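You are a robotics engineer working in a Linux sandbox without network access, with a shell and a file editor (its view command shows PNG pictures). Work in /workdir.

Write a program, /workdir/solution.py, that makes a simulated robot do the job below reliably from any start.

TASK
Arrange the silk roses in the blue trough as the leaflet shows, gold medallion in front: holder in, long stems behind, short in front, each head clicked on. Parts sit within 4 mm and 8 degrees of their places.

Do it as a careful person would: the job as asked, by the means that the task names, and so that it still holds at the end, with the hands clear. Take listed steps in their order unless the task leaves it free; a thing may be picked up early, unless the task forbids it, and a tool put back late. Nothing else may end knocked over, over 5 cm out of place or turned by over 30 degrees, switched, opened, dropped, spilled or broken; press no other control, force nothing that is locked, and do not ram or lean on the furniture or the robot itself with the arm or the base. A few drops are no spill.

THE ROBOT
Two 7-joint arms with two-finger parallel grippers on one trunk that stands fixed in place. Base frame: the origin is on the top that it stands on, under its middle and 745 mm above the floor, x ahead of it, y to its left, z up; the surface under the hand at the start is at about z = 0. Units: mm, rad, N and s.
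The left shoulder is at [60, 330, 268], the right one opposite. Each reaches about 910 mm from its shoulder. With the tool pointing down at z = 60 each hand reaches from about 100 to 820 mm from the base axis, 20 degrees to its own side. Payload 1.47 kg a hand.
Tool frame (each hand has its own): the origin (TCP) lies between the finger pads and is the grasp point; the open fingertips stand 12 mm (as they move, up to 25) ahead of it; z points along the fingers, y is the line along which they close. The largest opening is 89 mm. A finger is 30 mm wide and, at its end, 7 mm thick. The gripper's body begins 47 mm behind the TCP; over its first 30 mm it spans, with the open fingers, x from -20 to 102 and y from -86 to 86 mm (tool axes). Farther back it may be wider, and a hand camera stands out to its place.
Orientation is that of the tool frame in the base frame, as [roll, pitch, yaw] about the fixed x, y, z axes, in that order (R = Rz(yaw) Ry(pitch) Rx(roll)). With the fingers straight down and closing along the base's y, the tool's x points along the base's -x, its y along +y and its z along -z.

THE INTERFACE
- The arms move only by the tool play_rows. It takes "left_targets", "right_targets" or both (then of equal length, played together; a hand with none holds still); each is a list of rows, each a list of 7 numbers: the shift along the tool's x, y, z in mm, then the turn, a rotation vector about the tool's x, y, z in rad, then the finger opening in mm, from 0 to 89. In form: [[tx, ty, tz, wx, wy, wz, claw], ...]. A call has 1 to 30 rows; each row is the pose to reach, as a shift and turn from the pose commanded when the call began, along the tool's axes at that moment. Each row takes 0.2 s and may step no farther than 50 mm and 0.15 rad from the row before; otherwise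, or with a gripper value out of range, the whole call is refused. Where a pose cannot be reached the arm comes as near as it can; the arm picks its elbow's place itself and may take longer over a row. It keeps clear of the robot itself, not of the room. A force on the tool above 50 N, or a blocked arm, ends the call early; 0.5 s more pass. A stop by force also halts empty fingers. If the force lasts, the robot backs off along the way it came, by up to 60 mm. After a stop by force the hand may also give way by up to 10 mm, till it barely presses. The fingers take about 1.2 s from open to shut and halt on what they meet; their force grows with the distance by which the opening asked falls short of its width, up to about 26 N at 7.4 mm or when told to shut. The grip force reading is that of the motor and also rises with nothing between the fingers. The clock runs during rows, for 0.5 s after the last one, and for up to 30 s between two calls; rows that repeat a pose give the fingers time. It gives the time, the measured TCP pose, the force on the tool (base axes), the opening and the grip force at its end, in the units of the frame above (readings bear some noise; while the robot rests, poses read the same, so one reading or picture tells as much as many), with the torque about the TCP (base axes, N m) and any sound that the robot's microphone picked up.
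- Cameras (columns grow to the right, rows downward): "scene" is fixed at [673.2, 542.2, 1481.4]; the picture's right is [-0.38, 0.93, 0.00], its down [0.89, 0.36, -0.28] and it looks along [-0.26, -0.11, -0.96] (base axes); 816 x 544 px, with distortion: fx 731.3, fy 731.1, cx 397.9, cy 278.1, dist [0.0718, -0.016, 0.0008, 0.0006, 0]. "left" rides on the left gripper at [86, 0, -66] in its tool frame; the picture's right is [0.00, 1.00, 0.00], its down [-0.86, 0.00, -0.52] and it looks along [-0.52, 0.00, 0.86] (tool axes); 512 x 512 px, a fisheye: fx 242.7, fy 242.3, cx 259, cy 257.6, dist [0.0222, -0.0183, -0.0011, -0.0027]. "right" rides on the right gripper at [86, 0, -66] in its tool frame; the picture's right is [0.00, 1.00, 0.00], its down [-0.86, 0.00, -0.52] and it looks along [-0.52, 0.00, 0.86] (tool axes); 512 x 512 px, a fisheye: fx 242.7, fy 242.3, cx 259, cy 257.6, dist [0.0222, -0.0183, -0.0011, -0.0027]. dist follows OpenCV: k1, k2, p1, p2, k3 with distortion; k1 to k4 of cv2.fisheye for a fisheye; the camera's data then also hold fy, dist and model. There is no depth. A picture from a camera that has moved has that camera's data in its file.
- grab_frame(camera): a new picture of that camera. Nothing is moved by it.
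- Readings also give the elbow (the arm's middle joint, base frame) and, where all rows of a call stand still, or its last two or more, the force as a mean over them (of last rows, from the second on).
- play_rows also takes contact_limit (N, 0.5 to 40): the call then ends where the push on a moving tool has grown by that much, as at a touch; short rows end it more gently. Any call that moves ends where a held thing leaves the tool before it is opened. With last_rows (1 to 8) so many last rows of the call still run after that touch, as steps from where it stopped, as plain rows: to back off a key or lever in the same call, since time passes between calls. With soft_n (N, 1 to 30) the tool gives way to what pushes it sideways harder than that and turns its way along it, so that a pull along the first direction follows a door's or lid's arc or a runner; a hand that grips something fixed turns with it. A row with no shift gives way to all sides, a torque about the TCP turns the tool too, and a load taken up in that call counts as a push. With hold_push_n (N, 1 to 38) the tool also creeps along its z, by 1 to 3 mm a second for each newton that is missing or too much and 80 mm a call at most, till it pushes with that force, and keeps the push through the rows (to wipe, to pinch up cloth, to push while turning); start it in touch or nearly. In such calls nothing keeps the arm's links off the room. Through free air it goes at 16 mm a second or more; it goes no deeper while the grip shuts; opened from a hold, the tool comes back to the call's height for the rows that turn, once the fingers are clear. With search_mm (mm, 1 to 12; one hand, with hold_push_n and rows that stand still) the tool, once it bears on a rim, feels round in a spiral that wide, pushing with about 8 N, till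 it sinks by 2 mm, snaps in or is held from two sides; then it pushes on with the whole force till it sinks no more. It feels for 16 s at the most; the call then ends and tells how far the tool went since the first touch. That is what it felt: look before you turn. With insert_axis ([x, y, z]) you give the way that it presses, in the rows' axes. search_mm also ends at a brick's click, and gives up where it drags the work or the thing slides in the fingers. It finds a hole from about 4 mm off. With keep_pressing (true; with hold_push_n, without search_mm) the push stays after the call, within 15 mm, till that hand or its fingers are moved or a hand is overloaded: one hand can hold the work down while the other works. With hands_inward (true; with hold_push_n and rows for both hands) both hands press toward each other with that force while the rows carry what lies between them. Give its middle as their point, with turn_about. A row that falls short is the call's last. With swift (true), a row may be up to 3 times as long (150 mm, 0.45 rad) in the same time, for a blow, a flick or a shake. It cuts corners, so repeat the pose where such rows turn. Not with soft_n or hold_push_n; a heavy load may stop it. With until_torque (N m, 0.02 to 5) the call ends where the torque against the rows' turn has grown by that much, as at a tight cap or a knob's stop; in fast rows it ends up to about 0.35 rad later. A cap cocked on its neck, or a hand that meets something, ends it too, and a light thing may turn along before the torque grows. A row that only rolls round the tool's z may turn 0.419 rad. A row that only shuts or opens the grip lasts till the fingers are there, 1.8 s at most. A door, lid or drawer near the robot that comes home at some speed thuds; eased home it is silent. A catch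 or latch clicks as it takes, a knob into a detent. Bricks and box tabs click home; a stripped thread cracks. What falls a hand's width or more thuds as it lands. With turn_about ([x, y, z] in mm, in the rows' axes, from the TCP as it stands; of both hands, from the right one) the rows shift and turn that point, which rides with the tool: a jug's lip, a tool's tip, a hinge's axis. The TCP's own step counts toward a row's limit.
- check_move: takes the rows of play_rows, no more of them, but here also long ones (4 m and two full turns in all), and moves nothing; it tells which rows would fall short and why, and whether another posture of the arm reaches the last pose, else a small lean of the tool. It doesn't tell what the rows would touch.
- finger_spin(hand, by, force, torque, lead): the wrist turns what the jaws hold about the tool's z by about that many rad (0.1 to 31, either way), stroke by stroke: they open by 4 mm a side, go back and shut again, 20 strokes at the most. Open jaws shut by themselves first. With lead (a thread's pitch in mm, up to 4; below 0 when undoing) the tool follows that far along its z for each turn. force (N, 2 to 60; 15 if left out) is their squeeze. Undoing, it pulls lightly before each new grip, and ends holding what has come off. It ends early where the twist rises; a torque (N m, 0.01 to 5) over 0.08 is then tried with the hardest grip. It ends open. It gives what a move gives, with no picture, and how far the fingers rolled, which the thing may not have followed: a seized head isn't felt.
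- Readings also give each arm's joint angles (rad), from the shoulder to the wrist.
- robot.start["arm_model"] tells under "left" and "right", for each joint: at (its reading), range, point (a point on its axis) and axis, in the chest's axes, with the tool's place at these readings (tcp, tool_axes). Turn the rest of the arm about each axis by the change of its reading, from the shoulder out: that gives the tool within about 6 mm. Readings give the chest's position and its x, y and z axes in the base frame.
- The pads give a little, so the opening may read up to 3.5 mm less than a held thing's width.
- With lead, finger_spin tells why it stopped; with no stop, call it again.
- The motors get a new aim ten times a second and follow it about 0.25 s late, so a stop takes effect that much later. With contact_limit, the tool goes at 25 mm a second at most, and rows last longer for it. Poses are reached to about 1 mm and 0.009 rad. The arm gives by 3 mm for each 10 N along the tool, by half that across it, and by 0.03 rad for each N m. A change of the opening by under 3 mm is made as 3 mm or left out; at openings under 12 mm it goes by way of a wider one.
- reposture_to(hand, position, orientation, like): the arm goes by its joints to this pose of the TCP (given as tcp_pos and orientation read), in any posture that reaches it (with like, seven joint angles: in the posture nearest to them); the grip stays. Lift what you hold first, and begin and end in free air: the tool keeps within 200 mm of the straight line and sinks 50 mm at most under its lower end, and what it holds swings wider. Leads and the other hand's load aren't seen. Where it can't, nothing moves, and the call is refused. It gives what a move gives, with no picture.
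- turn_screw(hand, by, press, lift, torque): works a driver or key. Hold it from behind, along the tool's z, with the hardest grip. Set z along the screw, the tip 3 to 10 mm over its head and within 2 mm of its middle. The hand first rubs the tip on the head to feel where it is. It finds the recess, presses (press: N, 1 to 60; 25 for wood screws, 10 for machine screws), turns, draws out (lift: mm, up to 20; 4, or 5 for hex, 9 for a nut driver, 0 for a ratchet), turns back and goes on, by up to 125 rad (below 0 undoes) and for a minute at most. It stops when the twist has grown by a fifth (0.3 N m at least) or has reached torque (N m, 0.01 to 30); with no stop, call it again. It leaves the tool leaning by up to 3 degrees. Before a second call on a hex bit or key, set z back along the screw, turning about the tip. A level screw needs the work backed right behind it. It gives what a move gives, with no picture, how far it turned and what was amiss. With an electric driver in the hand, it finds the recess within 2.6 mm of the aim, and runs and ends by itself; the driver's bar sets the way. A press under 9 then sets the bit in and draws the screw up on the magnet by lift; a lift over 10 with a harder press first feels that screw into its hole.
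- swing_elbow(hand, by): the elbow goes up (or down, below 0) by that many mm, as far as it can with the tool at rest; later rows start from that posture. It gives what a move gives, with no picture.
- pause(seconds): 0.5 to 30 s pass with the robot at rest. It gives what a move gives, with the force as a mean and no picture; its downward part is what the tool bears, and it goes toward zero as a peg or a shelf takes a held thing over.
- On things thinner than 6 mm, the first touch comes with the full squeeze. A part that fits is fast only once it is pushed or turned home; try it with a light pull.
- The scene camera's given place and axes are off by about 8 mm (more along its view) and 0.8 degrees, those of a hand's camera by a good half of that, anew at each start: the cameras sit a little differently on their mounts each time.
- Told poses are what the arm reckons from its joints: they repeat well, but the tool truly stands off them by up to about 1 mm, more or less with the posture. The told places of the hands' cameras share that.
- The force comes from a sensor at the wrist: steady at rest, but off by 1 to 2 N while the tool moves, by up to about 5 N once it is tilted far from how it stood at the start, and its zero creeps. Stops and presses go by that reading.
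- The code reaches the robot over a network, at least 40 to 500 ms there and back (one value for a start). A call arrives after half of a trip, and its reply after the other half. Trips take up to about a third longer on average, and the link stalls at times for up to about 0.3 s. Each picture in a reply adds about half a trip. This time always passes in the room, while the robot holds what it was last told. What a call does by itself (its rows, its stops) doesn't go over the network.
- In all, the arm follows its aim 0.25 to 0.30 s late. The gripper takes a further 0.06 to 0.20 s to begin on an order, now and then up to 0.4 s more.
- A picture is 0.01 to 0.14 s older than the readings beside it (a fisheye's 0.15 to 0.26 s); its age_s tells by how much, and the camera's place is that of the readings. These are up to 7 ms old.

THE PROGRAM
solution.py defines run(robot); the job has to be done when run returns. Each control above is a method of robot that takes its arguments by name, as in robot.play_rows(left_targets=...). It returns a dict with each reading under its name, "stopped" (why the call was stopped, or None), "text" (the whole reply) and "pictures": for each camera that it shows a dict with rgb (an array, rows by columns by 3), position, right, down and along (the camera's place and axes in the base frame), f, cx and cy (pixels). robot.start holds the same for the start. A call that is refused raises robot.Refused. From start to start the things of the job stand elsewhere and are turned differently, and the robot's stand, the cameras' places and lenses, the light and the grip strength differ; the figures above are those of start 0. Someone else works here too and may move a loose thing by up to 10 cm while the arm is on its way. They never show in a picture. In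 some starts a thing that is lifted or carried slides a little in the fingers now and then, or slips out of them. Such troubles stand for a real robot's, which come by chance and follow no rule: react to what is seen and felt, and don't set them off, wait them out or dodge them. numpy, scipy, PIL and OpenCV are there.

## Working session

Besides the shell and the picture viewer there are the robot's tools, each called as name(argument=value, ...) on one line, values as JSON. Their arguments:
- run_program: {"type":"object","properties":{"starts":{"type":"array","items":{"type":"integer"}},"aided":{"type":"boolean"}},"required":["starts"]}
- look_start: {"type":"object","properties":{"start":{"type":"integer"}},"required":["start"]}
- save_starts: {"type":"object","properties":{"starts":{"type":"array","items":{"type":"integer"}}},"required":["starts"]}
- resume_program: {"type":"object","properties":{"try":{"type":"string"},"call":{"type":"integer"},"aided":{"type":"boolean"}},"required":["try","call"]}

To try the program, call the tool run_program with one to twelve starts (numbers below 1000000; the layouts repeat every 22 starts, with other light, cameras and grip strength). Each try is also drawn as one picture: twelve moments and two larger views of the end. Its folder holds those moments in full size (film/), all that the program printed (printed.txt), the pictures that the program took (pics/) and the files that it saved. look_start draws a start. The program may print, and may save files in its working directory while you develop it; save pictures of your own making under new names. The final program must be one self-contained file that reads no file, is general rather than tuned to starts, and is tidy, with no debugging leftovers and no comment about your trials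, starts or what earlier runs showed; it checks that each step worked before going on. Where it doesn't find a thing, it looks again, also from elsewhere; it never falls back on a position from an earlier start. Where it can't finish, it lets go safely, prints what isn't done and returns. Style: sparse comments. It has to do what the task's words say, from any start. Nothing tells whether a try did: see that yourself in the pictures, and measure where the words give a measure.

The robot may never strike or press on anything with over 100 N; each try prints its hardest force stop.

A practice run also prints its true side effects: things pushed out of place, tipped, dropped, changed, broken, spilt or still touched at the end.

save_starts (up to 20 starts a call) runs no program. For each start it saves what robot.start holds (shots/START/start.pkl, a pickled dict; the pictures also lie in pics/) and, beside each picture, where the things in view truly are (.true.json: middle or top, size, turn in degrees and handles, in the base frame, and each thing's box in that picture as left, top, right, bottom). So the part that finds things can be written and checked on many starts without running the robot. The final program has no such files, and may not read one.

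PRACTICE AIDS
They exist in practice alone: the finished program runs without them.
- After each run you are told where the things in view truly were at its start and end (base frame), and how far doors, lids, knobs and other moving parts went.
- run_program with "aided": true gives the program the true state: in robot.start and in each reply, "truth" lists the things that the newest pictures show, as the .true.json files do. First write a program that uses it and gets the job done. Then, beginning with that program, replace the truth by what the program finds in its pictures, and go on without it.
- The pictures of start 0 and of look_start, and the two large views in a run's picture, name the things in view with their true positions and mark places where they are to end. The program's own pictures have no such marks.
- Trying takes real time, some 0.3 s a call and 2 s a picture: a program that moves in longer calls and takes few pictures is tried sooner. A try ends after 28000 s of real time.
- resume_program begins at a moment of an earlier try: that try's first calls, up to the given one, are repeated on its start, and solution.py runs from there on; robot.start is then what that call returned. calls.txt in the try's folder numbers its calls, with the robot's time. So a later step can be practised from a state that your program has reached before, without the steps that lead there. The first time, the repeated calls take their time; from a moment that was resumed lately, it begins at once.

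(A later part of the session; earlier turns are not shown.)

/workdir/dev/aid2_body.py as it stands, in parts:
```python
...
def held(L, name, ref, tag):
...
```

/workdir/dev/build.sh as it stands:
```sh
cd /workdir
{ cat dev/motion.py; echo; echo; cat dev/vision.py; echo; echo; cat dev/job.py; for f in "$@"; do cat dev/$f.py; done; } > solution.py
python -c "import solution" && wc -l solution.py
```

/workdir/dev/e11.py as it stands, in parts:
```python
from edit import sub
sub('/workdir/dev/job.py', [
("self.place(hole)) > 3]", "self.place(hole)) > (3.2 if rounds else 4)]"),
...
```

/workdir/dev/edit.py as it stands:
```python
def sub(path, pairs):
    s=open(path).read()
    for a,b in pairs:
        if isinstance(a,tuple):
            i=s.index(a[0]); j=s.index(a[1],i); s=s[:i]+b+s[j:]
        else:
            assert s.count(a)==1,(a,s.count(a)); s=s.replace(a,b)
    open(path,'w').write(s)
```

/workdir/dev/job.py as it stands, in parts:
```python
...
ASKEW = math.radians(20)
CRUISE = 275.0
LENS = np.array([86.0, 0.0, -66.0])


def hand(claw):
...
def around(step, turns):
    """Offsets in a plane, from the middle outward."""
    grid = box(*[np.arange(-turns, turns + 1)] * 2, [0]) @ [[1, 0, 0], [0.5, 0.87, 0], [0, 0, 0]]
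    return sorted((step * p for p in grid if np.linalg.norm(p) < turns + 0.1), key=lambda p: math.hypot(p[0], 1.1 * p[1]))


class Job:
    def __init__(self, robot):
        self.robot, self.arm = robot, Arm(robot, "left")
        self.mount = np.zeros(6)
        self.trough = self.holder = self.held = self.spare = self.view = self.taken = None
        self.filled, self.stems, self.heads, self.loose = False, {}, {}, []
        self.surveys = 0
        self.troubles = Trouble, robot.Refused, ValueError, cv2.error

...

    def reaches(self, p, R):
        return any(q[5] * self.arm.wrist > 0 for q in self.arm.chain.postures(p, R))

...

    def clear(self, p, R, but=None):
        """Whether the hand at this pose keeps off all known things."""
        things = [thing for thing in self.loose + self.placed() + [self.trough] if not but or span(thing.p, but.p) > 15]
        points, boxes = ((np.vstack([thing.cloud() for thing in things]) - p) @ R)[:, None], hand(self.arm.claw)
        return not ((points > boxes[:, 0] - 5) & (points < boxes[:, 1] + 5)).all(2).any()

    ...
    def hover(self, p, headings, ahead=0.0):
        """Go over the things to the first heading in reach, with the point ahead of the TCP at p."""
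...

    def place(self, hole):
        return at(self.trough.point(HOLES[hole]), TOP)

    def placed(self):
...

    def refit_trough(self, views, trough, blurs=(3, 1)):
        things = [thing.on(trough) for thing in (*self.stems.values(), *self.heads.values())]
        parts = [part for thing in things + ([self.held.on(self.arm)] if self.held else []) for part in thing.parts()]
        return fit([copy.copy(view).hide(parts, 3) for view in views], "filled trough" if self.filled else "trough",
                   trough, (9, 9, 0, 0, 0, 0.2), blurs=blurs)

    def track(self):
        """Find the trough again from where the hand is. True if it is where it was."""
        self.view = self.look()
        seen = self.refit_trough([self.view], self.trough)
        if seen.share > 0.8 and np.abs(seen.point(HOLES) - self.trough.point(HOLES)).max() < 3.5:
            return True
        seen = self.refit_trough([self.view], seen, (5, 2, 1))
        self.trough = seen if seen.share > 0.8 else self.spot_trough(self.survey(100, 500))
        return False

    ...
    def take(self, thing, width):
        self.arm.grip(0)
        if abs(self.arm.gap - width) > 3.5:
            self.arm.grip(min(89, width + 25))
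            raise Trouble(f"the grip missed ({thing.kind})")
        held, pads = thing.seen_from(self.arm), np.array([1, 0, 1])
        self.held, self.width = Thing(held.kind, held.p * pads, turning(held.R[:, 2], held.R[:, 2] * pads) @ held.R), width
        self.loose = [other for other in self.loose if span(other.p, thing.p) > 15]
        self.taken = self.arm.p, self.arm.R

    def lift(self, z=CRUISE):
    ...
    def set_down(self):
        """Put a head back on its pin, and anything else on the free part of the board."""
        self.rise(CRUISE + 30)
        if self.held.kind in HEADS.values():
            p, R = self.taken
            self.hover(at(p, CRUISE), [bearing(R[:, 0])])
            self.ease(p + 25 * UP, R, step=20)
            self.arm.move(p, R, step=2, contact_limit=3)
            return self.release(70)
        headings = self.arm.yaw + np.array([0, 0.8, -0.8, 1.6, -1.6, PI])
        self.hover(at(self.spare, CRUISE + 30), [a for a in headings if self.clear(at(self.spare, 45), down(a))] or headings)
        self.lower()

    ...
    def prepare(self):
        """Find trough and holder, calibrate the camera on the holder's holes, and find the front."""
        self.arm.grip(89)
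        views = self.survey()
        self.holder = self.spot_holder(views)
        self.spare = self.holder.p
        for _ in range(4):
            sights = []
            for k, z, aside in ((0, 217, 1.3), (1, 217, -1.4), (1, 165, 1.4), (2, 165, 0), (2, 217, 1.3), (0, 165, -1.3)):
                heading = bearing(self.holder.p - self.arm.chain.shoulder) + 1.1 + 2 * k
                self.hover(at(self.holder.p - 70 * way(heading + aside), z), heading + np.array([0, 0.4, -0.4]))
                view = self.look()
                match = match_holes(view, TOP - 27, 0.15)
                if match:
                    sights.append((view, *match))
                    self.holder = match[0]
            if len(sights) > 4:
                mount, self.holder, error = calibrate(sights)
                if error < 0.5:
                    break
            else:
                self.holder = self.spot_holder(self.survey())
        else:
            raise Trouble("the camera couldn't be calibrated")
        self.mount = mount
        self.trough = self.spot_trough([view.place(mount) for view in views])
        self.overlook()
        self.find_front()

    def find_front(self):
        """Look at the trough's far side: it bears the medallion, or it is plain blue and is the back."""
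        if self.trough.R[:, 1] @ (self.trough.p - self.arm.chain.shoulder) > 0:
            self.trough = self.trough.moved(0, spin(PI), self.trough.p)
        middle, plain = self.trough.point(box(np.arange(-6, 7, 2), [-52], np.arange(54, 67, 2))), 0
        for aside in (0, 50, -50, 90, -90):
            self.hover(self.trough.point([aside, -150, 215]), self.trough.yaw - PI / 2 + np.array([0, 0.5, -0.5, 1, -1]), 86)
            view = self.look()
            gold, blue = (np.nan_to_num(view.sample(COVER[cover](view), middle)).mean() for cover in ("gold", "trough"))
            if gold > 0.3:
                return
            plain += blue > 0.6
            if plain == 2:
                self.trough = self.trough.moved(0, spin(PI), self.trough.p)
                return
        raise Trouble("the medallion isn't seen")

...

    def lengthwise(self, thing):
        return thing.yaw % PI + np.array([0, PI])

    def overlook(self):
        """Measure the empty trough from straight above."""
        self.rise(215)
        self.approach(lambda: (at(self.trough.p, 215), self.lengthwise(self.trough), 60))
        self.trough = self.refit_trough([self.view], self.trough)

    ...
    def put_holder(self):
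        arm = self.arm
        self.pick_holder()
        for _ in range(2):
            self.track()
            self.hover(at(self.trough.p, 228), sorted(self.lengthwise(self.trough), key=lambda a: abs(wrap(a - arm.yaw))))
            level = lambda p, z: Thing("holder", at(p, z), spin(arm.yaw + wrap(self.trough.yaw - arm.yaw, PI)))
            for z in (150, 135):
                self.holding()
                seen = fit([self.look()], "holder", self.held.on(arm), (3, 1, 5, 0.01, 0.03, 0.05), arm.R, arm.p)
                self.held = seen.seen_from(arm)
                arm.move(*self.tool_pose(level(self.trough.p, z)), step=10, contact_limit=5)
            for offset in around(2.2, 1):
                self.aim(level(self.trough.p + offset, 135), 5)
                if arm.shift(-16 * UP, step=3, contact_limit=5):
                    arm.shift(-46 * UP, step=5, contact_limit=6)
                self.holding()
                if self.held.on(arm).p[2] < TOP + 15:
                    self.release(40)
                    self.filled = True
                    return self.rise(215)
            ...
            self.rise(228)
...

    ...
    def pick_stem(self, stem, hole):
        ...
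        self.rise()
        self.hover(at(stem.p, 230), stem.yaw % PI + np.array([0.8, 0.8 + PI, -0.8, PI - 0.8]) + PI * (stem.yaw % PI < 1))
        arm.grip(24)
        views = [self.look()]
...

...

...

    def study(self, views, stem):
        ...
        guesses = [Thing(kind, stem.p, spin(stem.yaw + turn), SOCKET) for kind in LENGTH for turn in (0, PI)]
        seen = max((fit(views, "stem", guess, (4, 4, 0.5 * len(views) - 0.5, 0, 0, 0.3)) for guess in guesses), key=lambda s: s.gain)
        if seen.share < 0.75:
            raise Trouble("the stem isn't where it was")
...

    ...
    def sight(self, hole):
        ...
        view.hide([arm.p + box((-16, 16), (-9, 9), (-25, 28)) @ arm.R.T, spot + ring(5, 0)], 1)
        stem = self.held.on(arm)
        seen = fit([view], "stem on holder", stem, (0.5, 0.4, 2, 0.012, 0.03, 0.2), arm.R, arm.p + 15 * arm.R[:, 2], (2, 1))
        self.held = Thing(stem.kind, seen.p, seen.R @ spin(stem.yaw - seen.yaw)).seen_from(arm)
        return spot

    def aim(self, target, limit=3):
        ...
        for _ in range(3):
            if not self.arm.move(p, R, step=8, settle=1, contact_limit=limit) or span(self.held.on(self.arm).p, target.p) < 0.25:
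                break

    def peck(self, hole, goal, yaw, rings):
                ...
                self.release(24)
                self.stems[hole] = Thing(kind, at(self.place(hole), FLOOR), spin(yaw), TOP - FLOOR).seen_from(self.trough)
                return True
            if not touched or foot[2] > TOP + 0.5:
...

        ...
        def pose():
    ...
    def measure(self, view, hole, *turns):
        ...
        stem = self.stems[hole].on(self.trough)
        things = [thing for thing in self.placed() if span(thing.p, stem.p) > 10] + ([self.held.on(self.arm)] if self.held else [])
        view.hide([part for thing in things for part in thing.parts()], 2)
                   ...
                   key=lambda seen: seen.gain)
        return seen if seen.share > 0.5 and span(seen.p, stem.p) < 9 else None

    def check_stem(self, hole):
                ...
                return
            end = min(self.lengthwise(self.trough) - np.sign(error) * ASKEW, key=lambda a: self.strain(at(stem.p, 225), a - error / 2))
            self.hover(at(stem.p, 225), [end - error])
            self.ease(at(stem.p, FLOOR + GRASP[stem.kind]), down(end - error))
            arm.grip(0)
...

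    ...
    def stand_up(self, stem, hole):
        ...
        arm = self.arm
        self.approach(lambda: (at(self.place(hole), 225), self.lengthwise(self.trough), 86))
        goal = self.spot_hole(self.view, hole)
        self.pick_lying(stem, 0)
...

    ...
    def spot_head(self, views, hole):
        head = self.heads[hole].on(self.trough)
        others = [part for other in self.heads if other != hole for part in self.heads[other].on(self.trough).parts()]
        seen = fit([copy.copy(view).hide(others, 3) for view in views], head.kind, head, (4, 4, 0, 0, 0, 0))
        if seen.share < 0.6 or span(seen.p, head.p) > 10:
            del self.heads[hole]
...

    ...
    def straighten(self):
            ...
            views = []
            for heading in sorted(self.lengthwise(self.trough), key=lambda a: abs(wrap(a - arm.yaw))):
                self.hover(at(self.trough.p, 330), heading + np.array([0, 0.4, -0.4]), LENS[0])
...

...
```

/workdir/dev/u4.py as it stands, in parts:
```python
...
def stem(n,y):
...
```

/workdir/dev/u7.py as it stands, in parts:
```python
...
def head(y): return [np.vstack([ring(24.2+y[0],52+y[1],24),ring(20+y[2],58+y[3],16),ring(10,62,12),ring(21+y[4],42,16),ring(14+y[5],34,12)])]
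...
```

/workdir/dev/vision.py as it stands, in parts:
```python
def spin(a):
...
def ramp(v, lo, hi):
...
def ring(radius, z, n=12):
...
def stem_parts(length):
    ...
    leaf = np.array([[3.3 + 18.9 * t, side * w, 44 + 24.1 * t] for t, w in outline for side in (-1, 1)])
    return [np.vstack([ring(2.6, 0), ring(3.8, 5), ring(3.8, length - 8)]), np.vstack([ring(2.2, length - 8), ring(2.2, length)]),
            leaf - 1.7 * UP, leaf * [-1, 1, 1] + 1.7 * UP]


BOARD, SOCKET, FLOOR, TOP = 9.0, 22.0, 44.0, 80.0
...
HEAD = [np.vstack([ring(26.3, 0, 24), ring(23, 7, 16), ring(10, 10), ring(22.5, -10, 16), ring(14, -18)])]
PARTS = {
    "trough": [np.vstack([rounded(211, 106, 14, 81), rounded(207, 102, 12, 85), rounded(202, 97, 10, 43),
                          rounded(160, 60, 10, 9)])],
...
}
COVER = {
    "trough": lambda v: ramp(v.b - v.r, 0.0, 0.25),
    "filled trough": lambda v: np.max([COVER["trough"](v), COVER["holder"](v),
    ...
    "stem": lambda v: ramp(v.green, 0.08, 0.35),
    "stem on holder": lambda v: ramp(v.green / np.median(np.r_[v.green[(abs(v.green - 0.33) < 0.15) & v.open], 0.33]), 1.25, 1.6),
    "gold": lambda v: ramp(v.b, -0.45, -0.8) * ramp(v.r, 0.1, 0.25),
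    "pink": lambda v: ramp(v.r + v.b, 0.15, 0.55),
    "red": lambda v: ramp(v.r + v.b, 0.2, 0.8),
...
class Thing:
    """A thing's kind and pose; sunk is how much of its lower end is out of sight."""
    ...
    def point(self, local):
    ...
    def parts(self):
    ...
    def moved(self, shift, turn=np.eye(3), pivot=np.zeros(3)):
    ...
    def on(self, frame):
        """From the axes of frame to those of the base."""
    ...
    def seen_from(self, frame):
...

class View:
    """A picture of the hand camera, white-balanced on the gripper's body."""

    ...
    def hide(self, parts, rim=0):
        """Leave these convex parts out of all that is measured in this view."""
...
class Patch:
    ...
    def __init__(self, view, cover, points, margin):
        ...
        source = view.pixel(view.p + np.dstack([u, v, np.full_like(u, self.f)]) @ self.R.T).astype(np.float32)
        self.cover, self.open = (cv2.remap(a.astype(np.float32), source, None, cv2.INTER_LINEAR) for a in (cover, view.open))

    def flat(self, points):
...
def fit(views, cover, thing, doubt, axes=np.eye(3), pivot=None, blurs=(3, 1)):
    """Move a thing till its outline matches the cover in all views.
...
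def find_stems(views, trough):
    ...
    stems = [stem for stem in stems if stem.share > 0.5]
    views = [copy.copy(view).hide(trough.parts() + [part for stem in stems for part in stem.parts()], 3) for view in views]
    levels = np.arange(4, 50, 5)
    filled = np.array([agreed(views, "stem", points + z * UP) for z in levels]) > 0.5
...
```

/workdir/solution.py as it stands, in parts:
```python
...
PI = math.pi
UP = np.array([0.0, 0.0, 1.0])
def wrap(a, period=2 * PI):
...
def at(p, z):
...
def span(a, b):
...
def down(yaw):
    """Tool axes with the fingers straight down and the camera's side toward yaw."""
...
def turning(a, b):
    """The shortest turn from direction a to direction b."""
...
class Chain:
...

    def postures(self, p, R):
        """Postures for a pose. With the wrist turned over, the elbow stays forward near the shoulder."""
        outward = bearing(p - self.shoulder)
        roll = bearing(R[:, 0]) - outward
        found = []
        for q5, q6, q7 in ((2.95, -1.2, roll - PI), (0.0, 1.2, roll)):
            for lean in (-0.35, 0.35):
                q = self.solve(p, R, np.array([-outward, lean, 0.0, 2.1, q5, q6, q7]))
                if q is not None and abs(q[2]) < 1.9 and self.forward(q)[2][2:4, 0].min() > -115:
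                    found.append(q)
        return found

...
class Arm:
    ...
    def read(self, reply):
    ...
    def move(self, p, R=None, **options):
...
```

```bash
cd /workdir/dev && cat > e12.py <<'EOF'
from edit import sub
sub('/workdir/dev/vision.py', [
('''    return [np.vstack([ring(2.6, 0), ring(3.8, 5), ring(3.8, length - 8)]), np.vstack([ring(2.2, length - 8), ring(2.2, length)]),
            leaf - 1.7 * UP, leaf * [-1, 1, 1] + 1.7 * UP]
''', '''    shaft = np.vstack([ring(2.6, 0), ring(3.8, 5), ring(3.8, length - 8)])
    peg = np.vstack([ring(2.2, length - 8), ring(2.2, length)])
    return [shaft, peg, leaf - 1.7 * UP, leaf * [-1, 1, 1] + 1.7 * UP]
'''),
('''    "stem on holder": lambda v: ramp(v.green / np.median(np.r_[v.green[(abs(v.green - 0.33) < 0.15) & v.open], 0.33]), 1.25, 1.6),
''', '''    "stem on holder": lambda v: ramp(v.green / np.median(np.r_[v.green[(abs(v.green - 0.33) < 0.15) & v.open], 0.33]),
                                     1.25, 1.6),
'''),
('''COVER = {
''', '''# How surely each pixel of a view shows a kind of thing, from 0 to 1.
COVER = {
'''),
('''PARTS = {
''', '''# Each thing as a list of convex parts. A head's origin is the middle of its rim, the holder's that of its top.
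PARTS = {
'''),
('''        self.cover, self.open = (cv2.remap(a.astype(np.float32), source, None, cv2.INTER_LINEAR) for a in (cover, view.open))
''', '''        self.cover = cv2.remap(cover.astype(np.float32), source, None, cv2.INTER_LINEAR)
        self.open = cv2.remap(view.open.astype(np.float32), source, None, cv2.INTER_LINEAR)
'''),
('''class View:
''', '''def without(views, things):
    """Copies of the views that leave these things out."""
    return [copy.copy(view).hide([part for thing in things for part in thing.parts()], 3) for view in views]


class View:
'''),
('''    views = [copy.copy(view).hide(trough.parts() + [part for stem in stems for part in stem.parts()], 3) for view in views]
''', '''    views = without(views, [trough] + stems)
'''),
])
sub('/workdir/dev/job.py', [
('''    return sorted((step * p for p in grid if np.linalg.norm(p) < turns + 0.1), key=lambda p: math.hypot(p[0], 1.1 * p[1]))
''', '''    offsets = [step * p for p in grid if np.linalg.norm(p) < turns + 0.1]
    return sorted(offsets, key=lambda p: math.hypot(p[0], 1.1 * p[1]))
'''),
(('''    def reaches(self, p, R):''', '''    def clear(self'''), '''    def postures(self, p, R):
        return [q for q in self.arm.chain.postures(p, R) if q[5] * self.arm.wrist > 0]

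    def reaches(self, p, R):
        return bool(self.postures(p, R))

    def strain(self, p, heading):
        """How far the last joint is turned at this pose."""
        return min((abs(q[6]) for q in self.postures(p, down(heading))), default=PI)

'''),
('''        self.held, self.width = Thing(held.kind, held.p * pads, turning(held.R[:, 2], held.R[:, 2] * pads) @ held.R), width
''', '''        self.held = Thing(held.kind, held.p * pads, turning(held.R[:, 2], held.R[:, 2] * pads) @ held.R)
'''),
("        self.taken = self.arm.p, self.arm.R\n", "        self.width, self.taken = width, (self.arm.p, self.arm.R)\n"),
("self.spare = self.view = self.taken = None", "self.width = self.taken = self.spare = self.view = None"),
('''        self.hover(at(self.spare, CRUISE + 30), [a for a in headings if self.clear(at(self.spare, 45), down(a))] or headings)
''', '''        free = [a for a in headings if self.clear(at(self.spare, 45), down(a))]
        self.hover(at(self.spare, CRUISE + 30), free or headings)
'''),
('''            for k, z, aside in ((0, 217, 1.3), (1, 217, -1.4), (1, 165, 1.4), (2, 165, 0), (2, 217, 1.3), (0, 165, -1.3)):
''', '''            for k, z, aside in STATIONS:
'''),
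('''LENS = np.array([86.0, 0.0, -66.0])
''', '''LENS = np.array([86.0, 0.0, -66.0])
STATIONS = (0, 217, 1.3), (1, 217, -1.4), (1, 165, 1.4), (2, 165, 0), (2, 217, 1.3), (0, 165, -1.3)
'''),
('''        for aside in (0, 50, -50, 90, -90):
            self.hover(self.trough.point([aside, -150, 215]), self.trough.yaw - PI / 2 + np.array([0, 0.5, -0.5, 1, -1]), 86)
''', '''        headings = self.trough.yaw - PI / 2 + np.array([0, 0.5, -0.5, 1, -1])
        for aside in (0, 50, -50, 90, -90):
            self.hover(self.trough.point([aside, -150, 215]), headings, LENS[0])
'''),
('''    def lengthwise(self, thing):
        return thing.yaw % PI + np.array([0, PI])

''', ''),
('''    def place(self, hole):
''', '''    def lengthwise(self, thing):
        return thing.yaw % PI + np.array([0, PI])

    def nearer_first(self, headings):
        return sorted(headings, key=lambda a: abs(wrap(a - self.arm.yaw)))

    def place(self, hole):
'''),
("self.hover(at(self.trough.p, 228), sorted(self.lengthwise(self.trough), key=lambda a: abs(wrap(a - arm.yaw))))",
 "self.hover(at(self.trough.p, 228), self.nearer_first(self.lengthwise(self.trough)))"),
("for heading in sorted(self.lengthwise(self.trough), key=lambda a: abs(wrap(a - arm.yaw))):", "for heading in self.nearer_first(self.lengthwise(self.trough)):"),
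('''        self.hover(at(stem.p, 230), stem.yaw % PI + np.array([0.8, 0.8 + PI, -0.8, PI - 0.8]) + PI * (stem.yaw % PI < 1))
''', '''        facing = stem.yaw % PI + PI * (stem.yaw % PI < 1)
        self.hover(at(stem.p, 230), facing + np.array([0.8, 0.8 + PI, -0.8, PI - 0.8]))
'''),
('''        seen = max((fit(views, "stem", guess, (4, 4, 0.5 * len(views) - 0.5, 0, 0, 0.3)) for guess in guesses), key=lambda s: s.gain)
''', '''        doubt = (4, 4, 0.5 * len(views) - 0.5, 0, 0, 0.3)
        seen = max((fit(views, "stem", guess, doubt) for guess in guesses), key=lambda seen: seen.gain)
'''),
('''        stem = self.held.on(arm)
        seen = fit([view], "stem on holder", stem, (0.5, 0.4, 2, 0.012, 0.03, 0.2), arm.R, arm.p + 15 * arm.R[:, 2], (2, 1))
''', '''        stem, pads = self.held.on(arm), arm.p + 15 * arm.R[:, 2]
        seen = fit([view], "stem on holder", stem, (0.5, 0.4, 2, 0.012, 0.03, 0.2), arm.R, pads, (2, 1))
'''),
('''            if not self.arm.move(p, R, step=8, settle=1, contact_limit=limit) or span(self.held.on(self.arm).p, target.p) < 0.25:
''', '''            moved = self.arm.move(p, R, step=8, settle=1, contact_limit=limit)
            if not moved or span(self.held.on(self.arm).p, target.p) < 0.25:
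'''),
('''                self.stems[hole] = Thing(kind, at(self.place(hole), FLOOR), spin(yaw), TOP - FLOOR).seen_from(self.trough)
''', '''                stem = Thing(kind, at(self.place(hole), FLOOR), spin(yaw), TOP - FLOOR)
                self.stems[hole] = stem.seen_from(self.trough)
'''),
(('''        things = [thing for thing in self.placed() if span(thing.p, stem.p) > 10] + (''', '''        return seen if seen.share > 0.5'''),
'''        things = [thing for thing in self.placed() if span(thing.p, stem.p) > 10] + self.in_hand()
        view.hide([part for thing in things for part in thing.parts()], 2)
        guesses = [stem.moved(0, spin(turn), stem.p) for turn in turns]
        seen = max((fit([view], "stem on holder", guess, (2, 2, 0, 0, 0, 0.3)) for guess in guesses),
                   key=lambda seen: seen.gain)
'''),
('''            end = min(self.lengthwise(self.trough) - np.sign(error) * ASKEW, key=lambda a: self.strain(at(stem.p, 225), a - error / 2))
''', '''            end = min(self.lengthwise(self.trough) - np.sign(error) * ASKEW,
                      key=lambda a: self.strain(at(stem.p, 225), a - error / 2))
'''),
(('''    def refit_trough(self''', '''    def track(self)'''), '''    def in_hand(self):
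        return [self.held.on(self.arm)] if self.held else []

    def refit_trough(self, views, trough, blurs=(3, 1)):
        things = [thing.on(trough) for thing in (*self.stems.values(), *self.heads.values())] + self.in_hand()
        cover = "filled trough" if self.filled else "trough"
        return fit(without(views, things), cover, trough, (9, 9, 0, 0, 0, 0.2), blurs=blurs)

'''),
('''        others = [part for other in self.heads if other != hole for part in self.heads[other].on(self.trough).parts()]
        seen = fit([copy.copy(view).hide(others, 3) for view in views], head.kind, head, (4, 4, 0, 0, 0, 0))
''', '''        others = [self.heads[other].on(self.trough) for other in self.heads if other != hole]
        seen = fit(without(views, others), head.kind, head, (4, 4, 0, 0, 0, 0))
'''),
("self.lengthwise(self.trough), 86))", "self.lengthwise(self.trough), LENS[0]))"),
("self.lengthwise(self.trough), 86)\n", "self.lengthwise(self.trough), LENS[0])\n"),
])
EOF
python e12.py && cd .. && sh dev/build.sh && awk 'length>120{print FNR": "$0}' solution.py; python - <<'EOF'
import ast,builtins,symtable
src=open('/workdir/solution.py').read()
import solution
def walk(t):
    for s in t.get_symbols():
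        if s.is_global() and s.is_referenced() and not hasattr(solution,s.get_name()) and not hasattr(builtins,s.get_name()): print('undefined',t.get_name(),s.get_name())
        if t.get_type()=='function' and s.is_local() and not s.is_referenced() and not s.is_parameter() and s.get_name()!='_' and not any(s.get_name() in [x.get_name() for x in c.get_symbols()] for c in t.get_children()): print('unused',t.get_name(),s.get_name())
    for c in t.get_children(): walk(c)
walk(symtable.symtable(src,'s','exec'))
EOF
cp solution.py dev/final_v1.txt
```

```text
1216 solution.py
unused fit points
unused misfit parts
unused misfit holes
unused lying side
```

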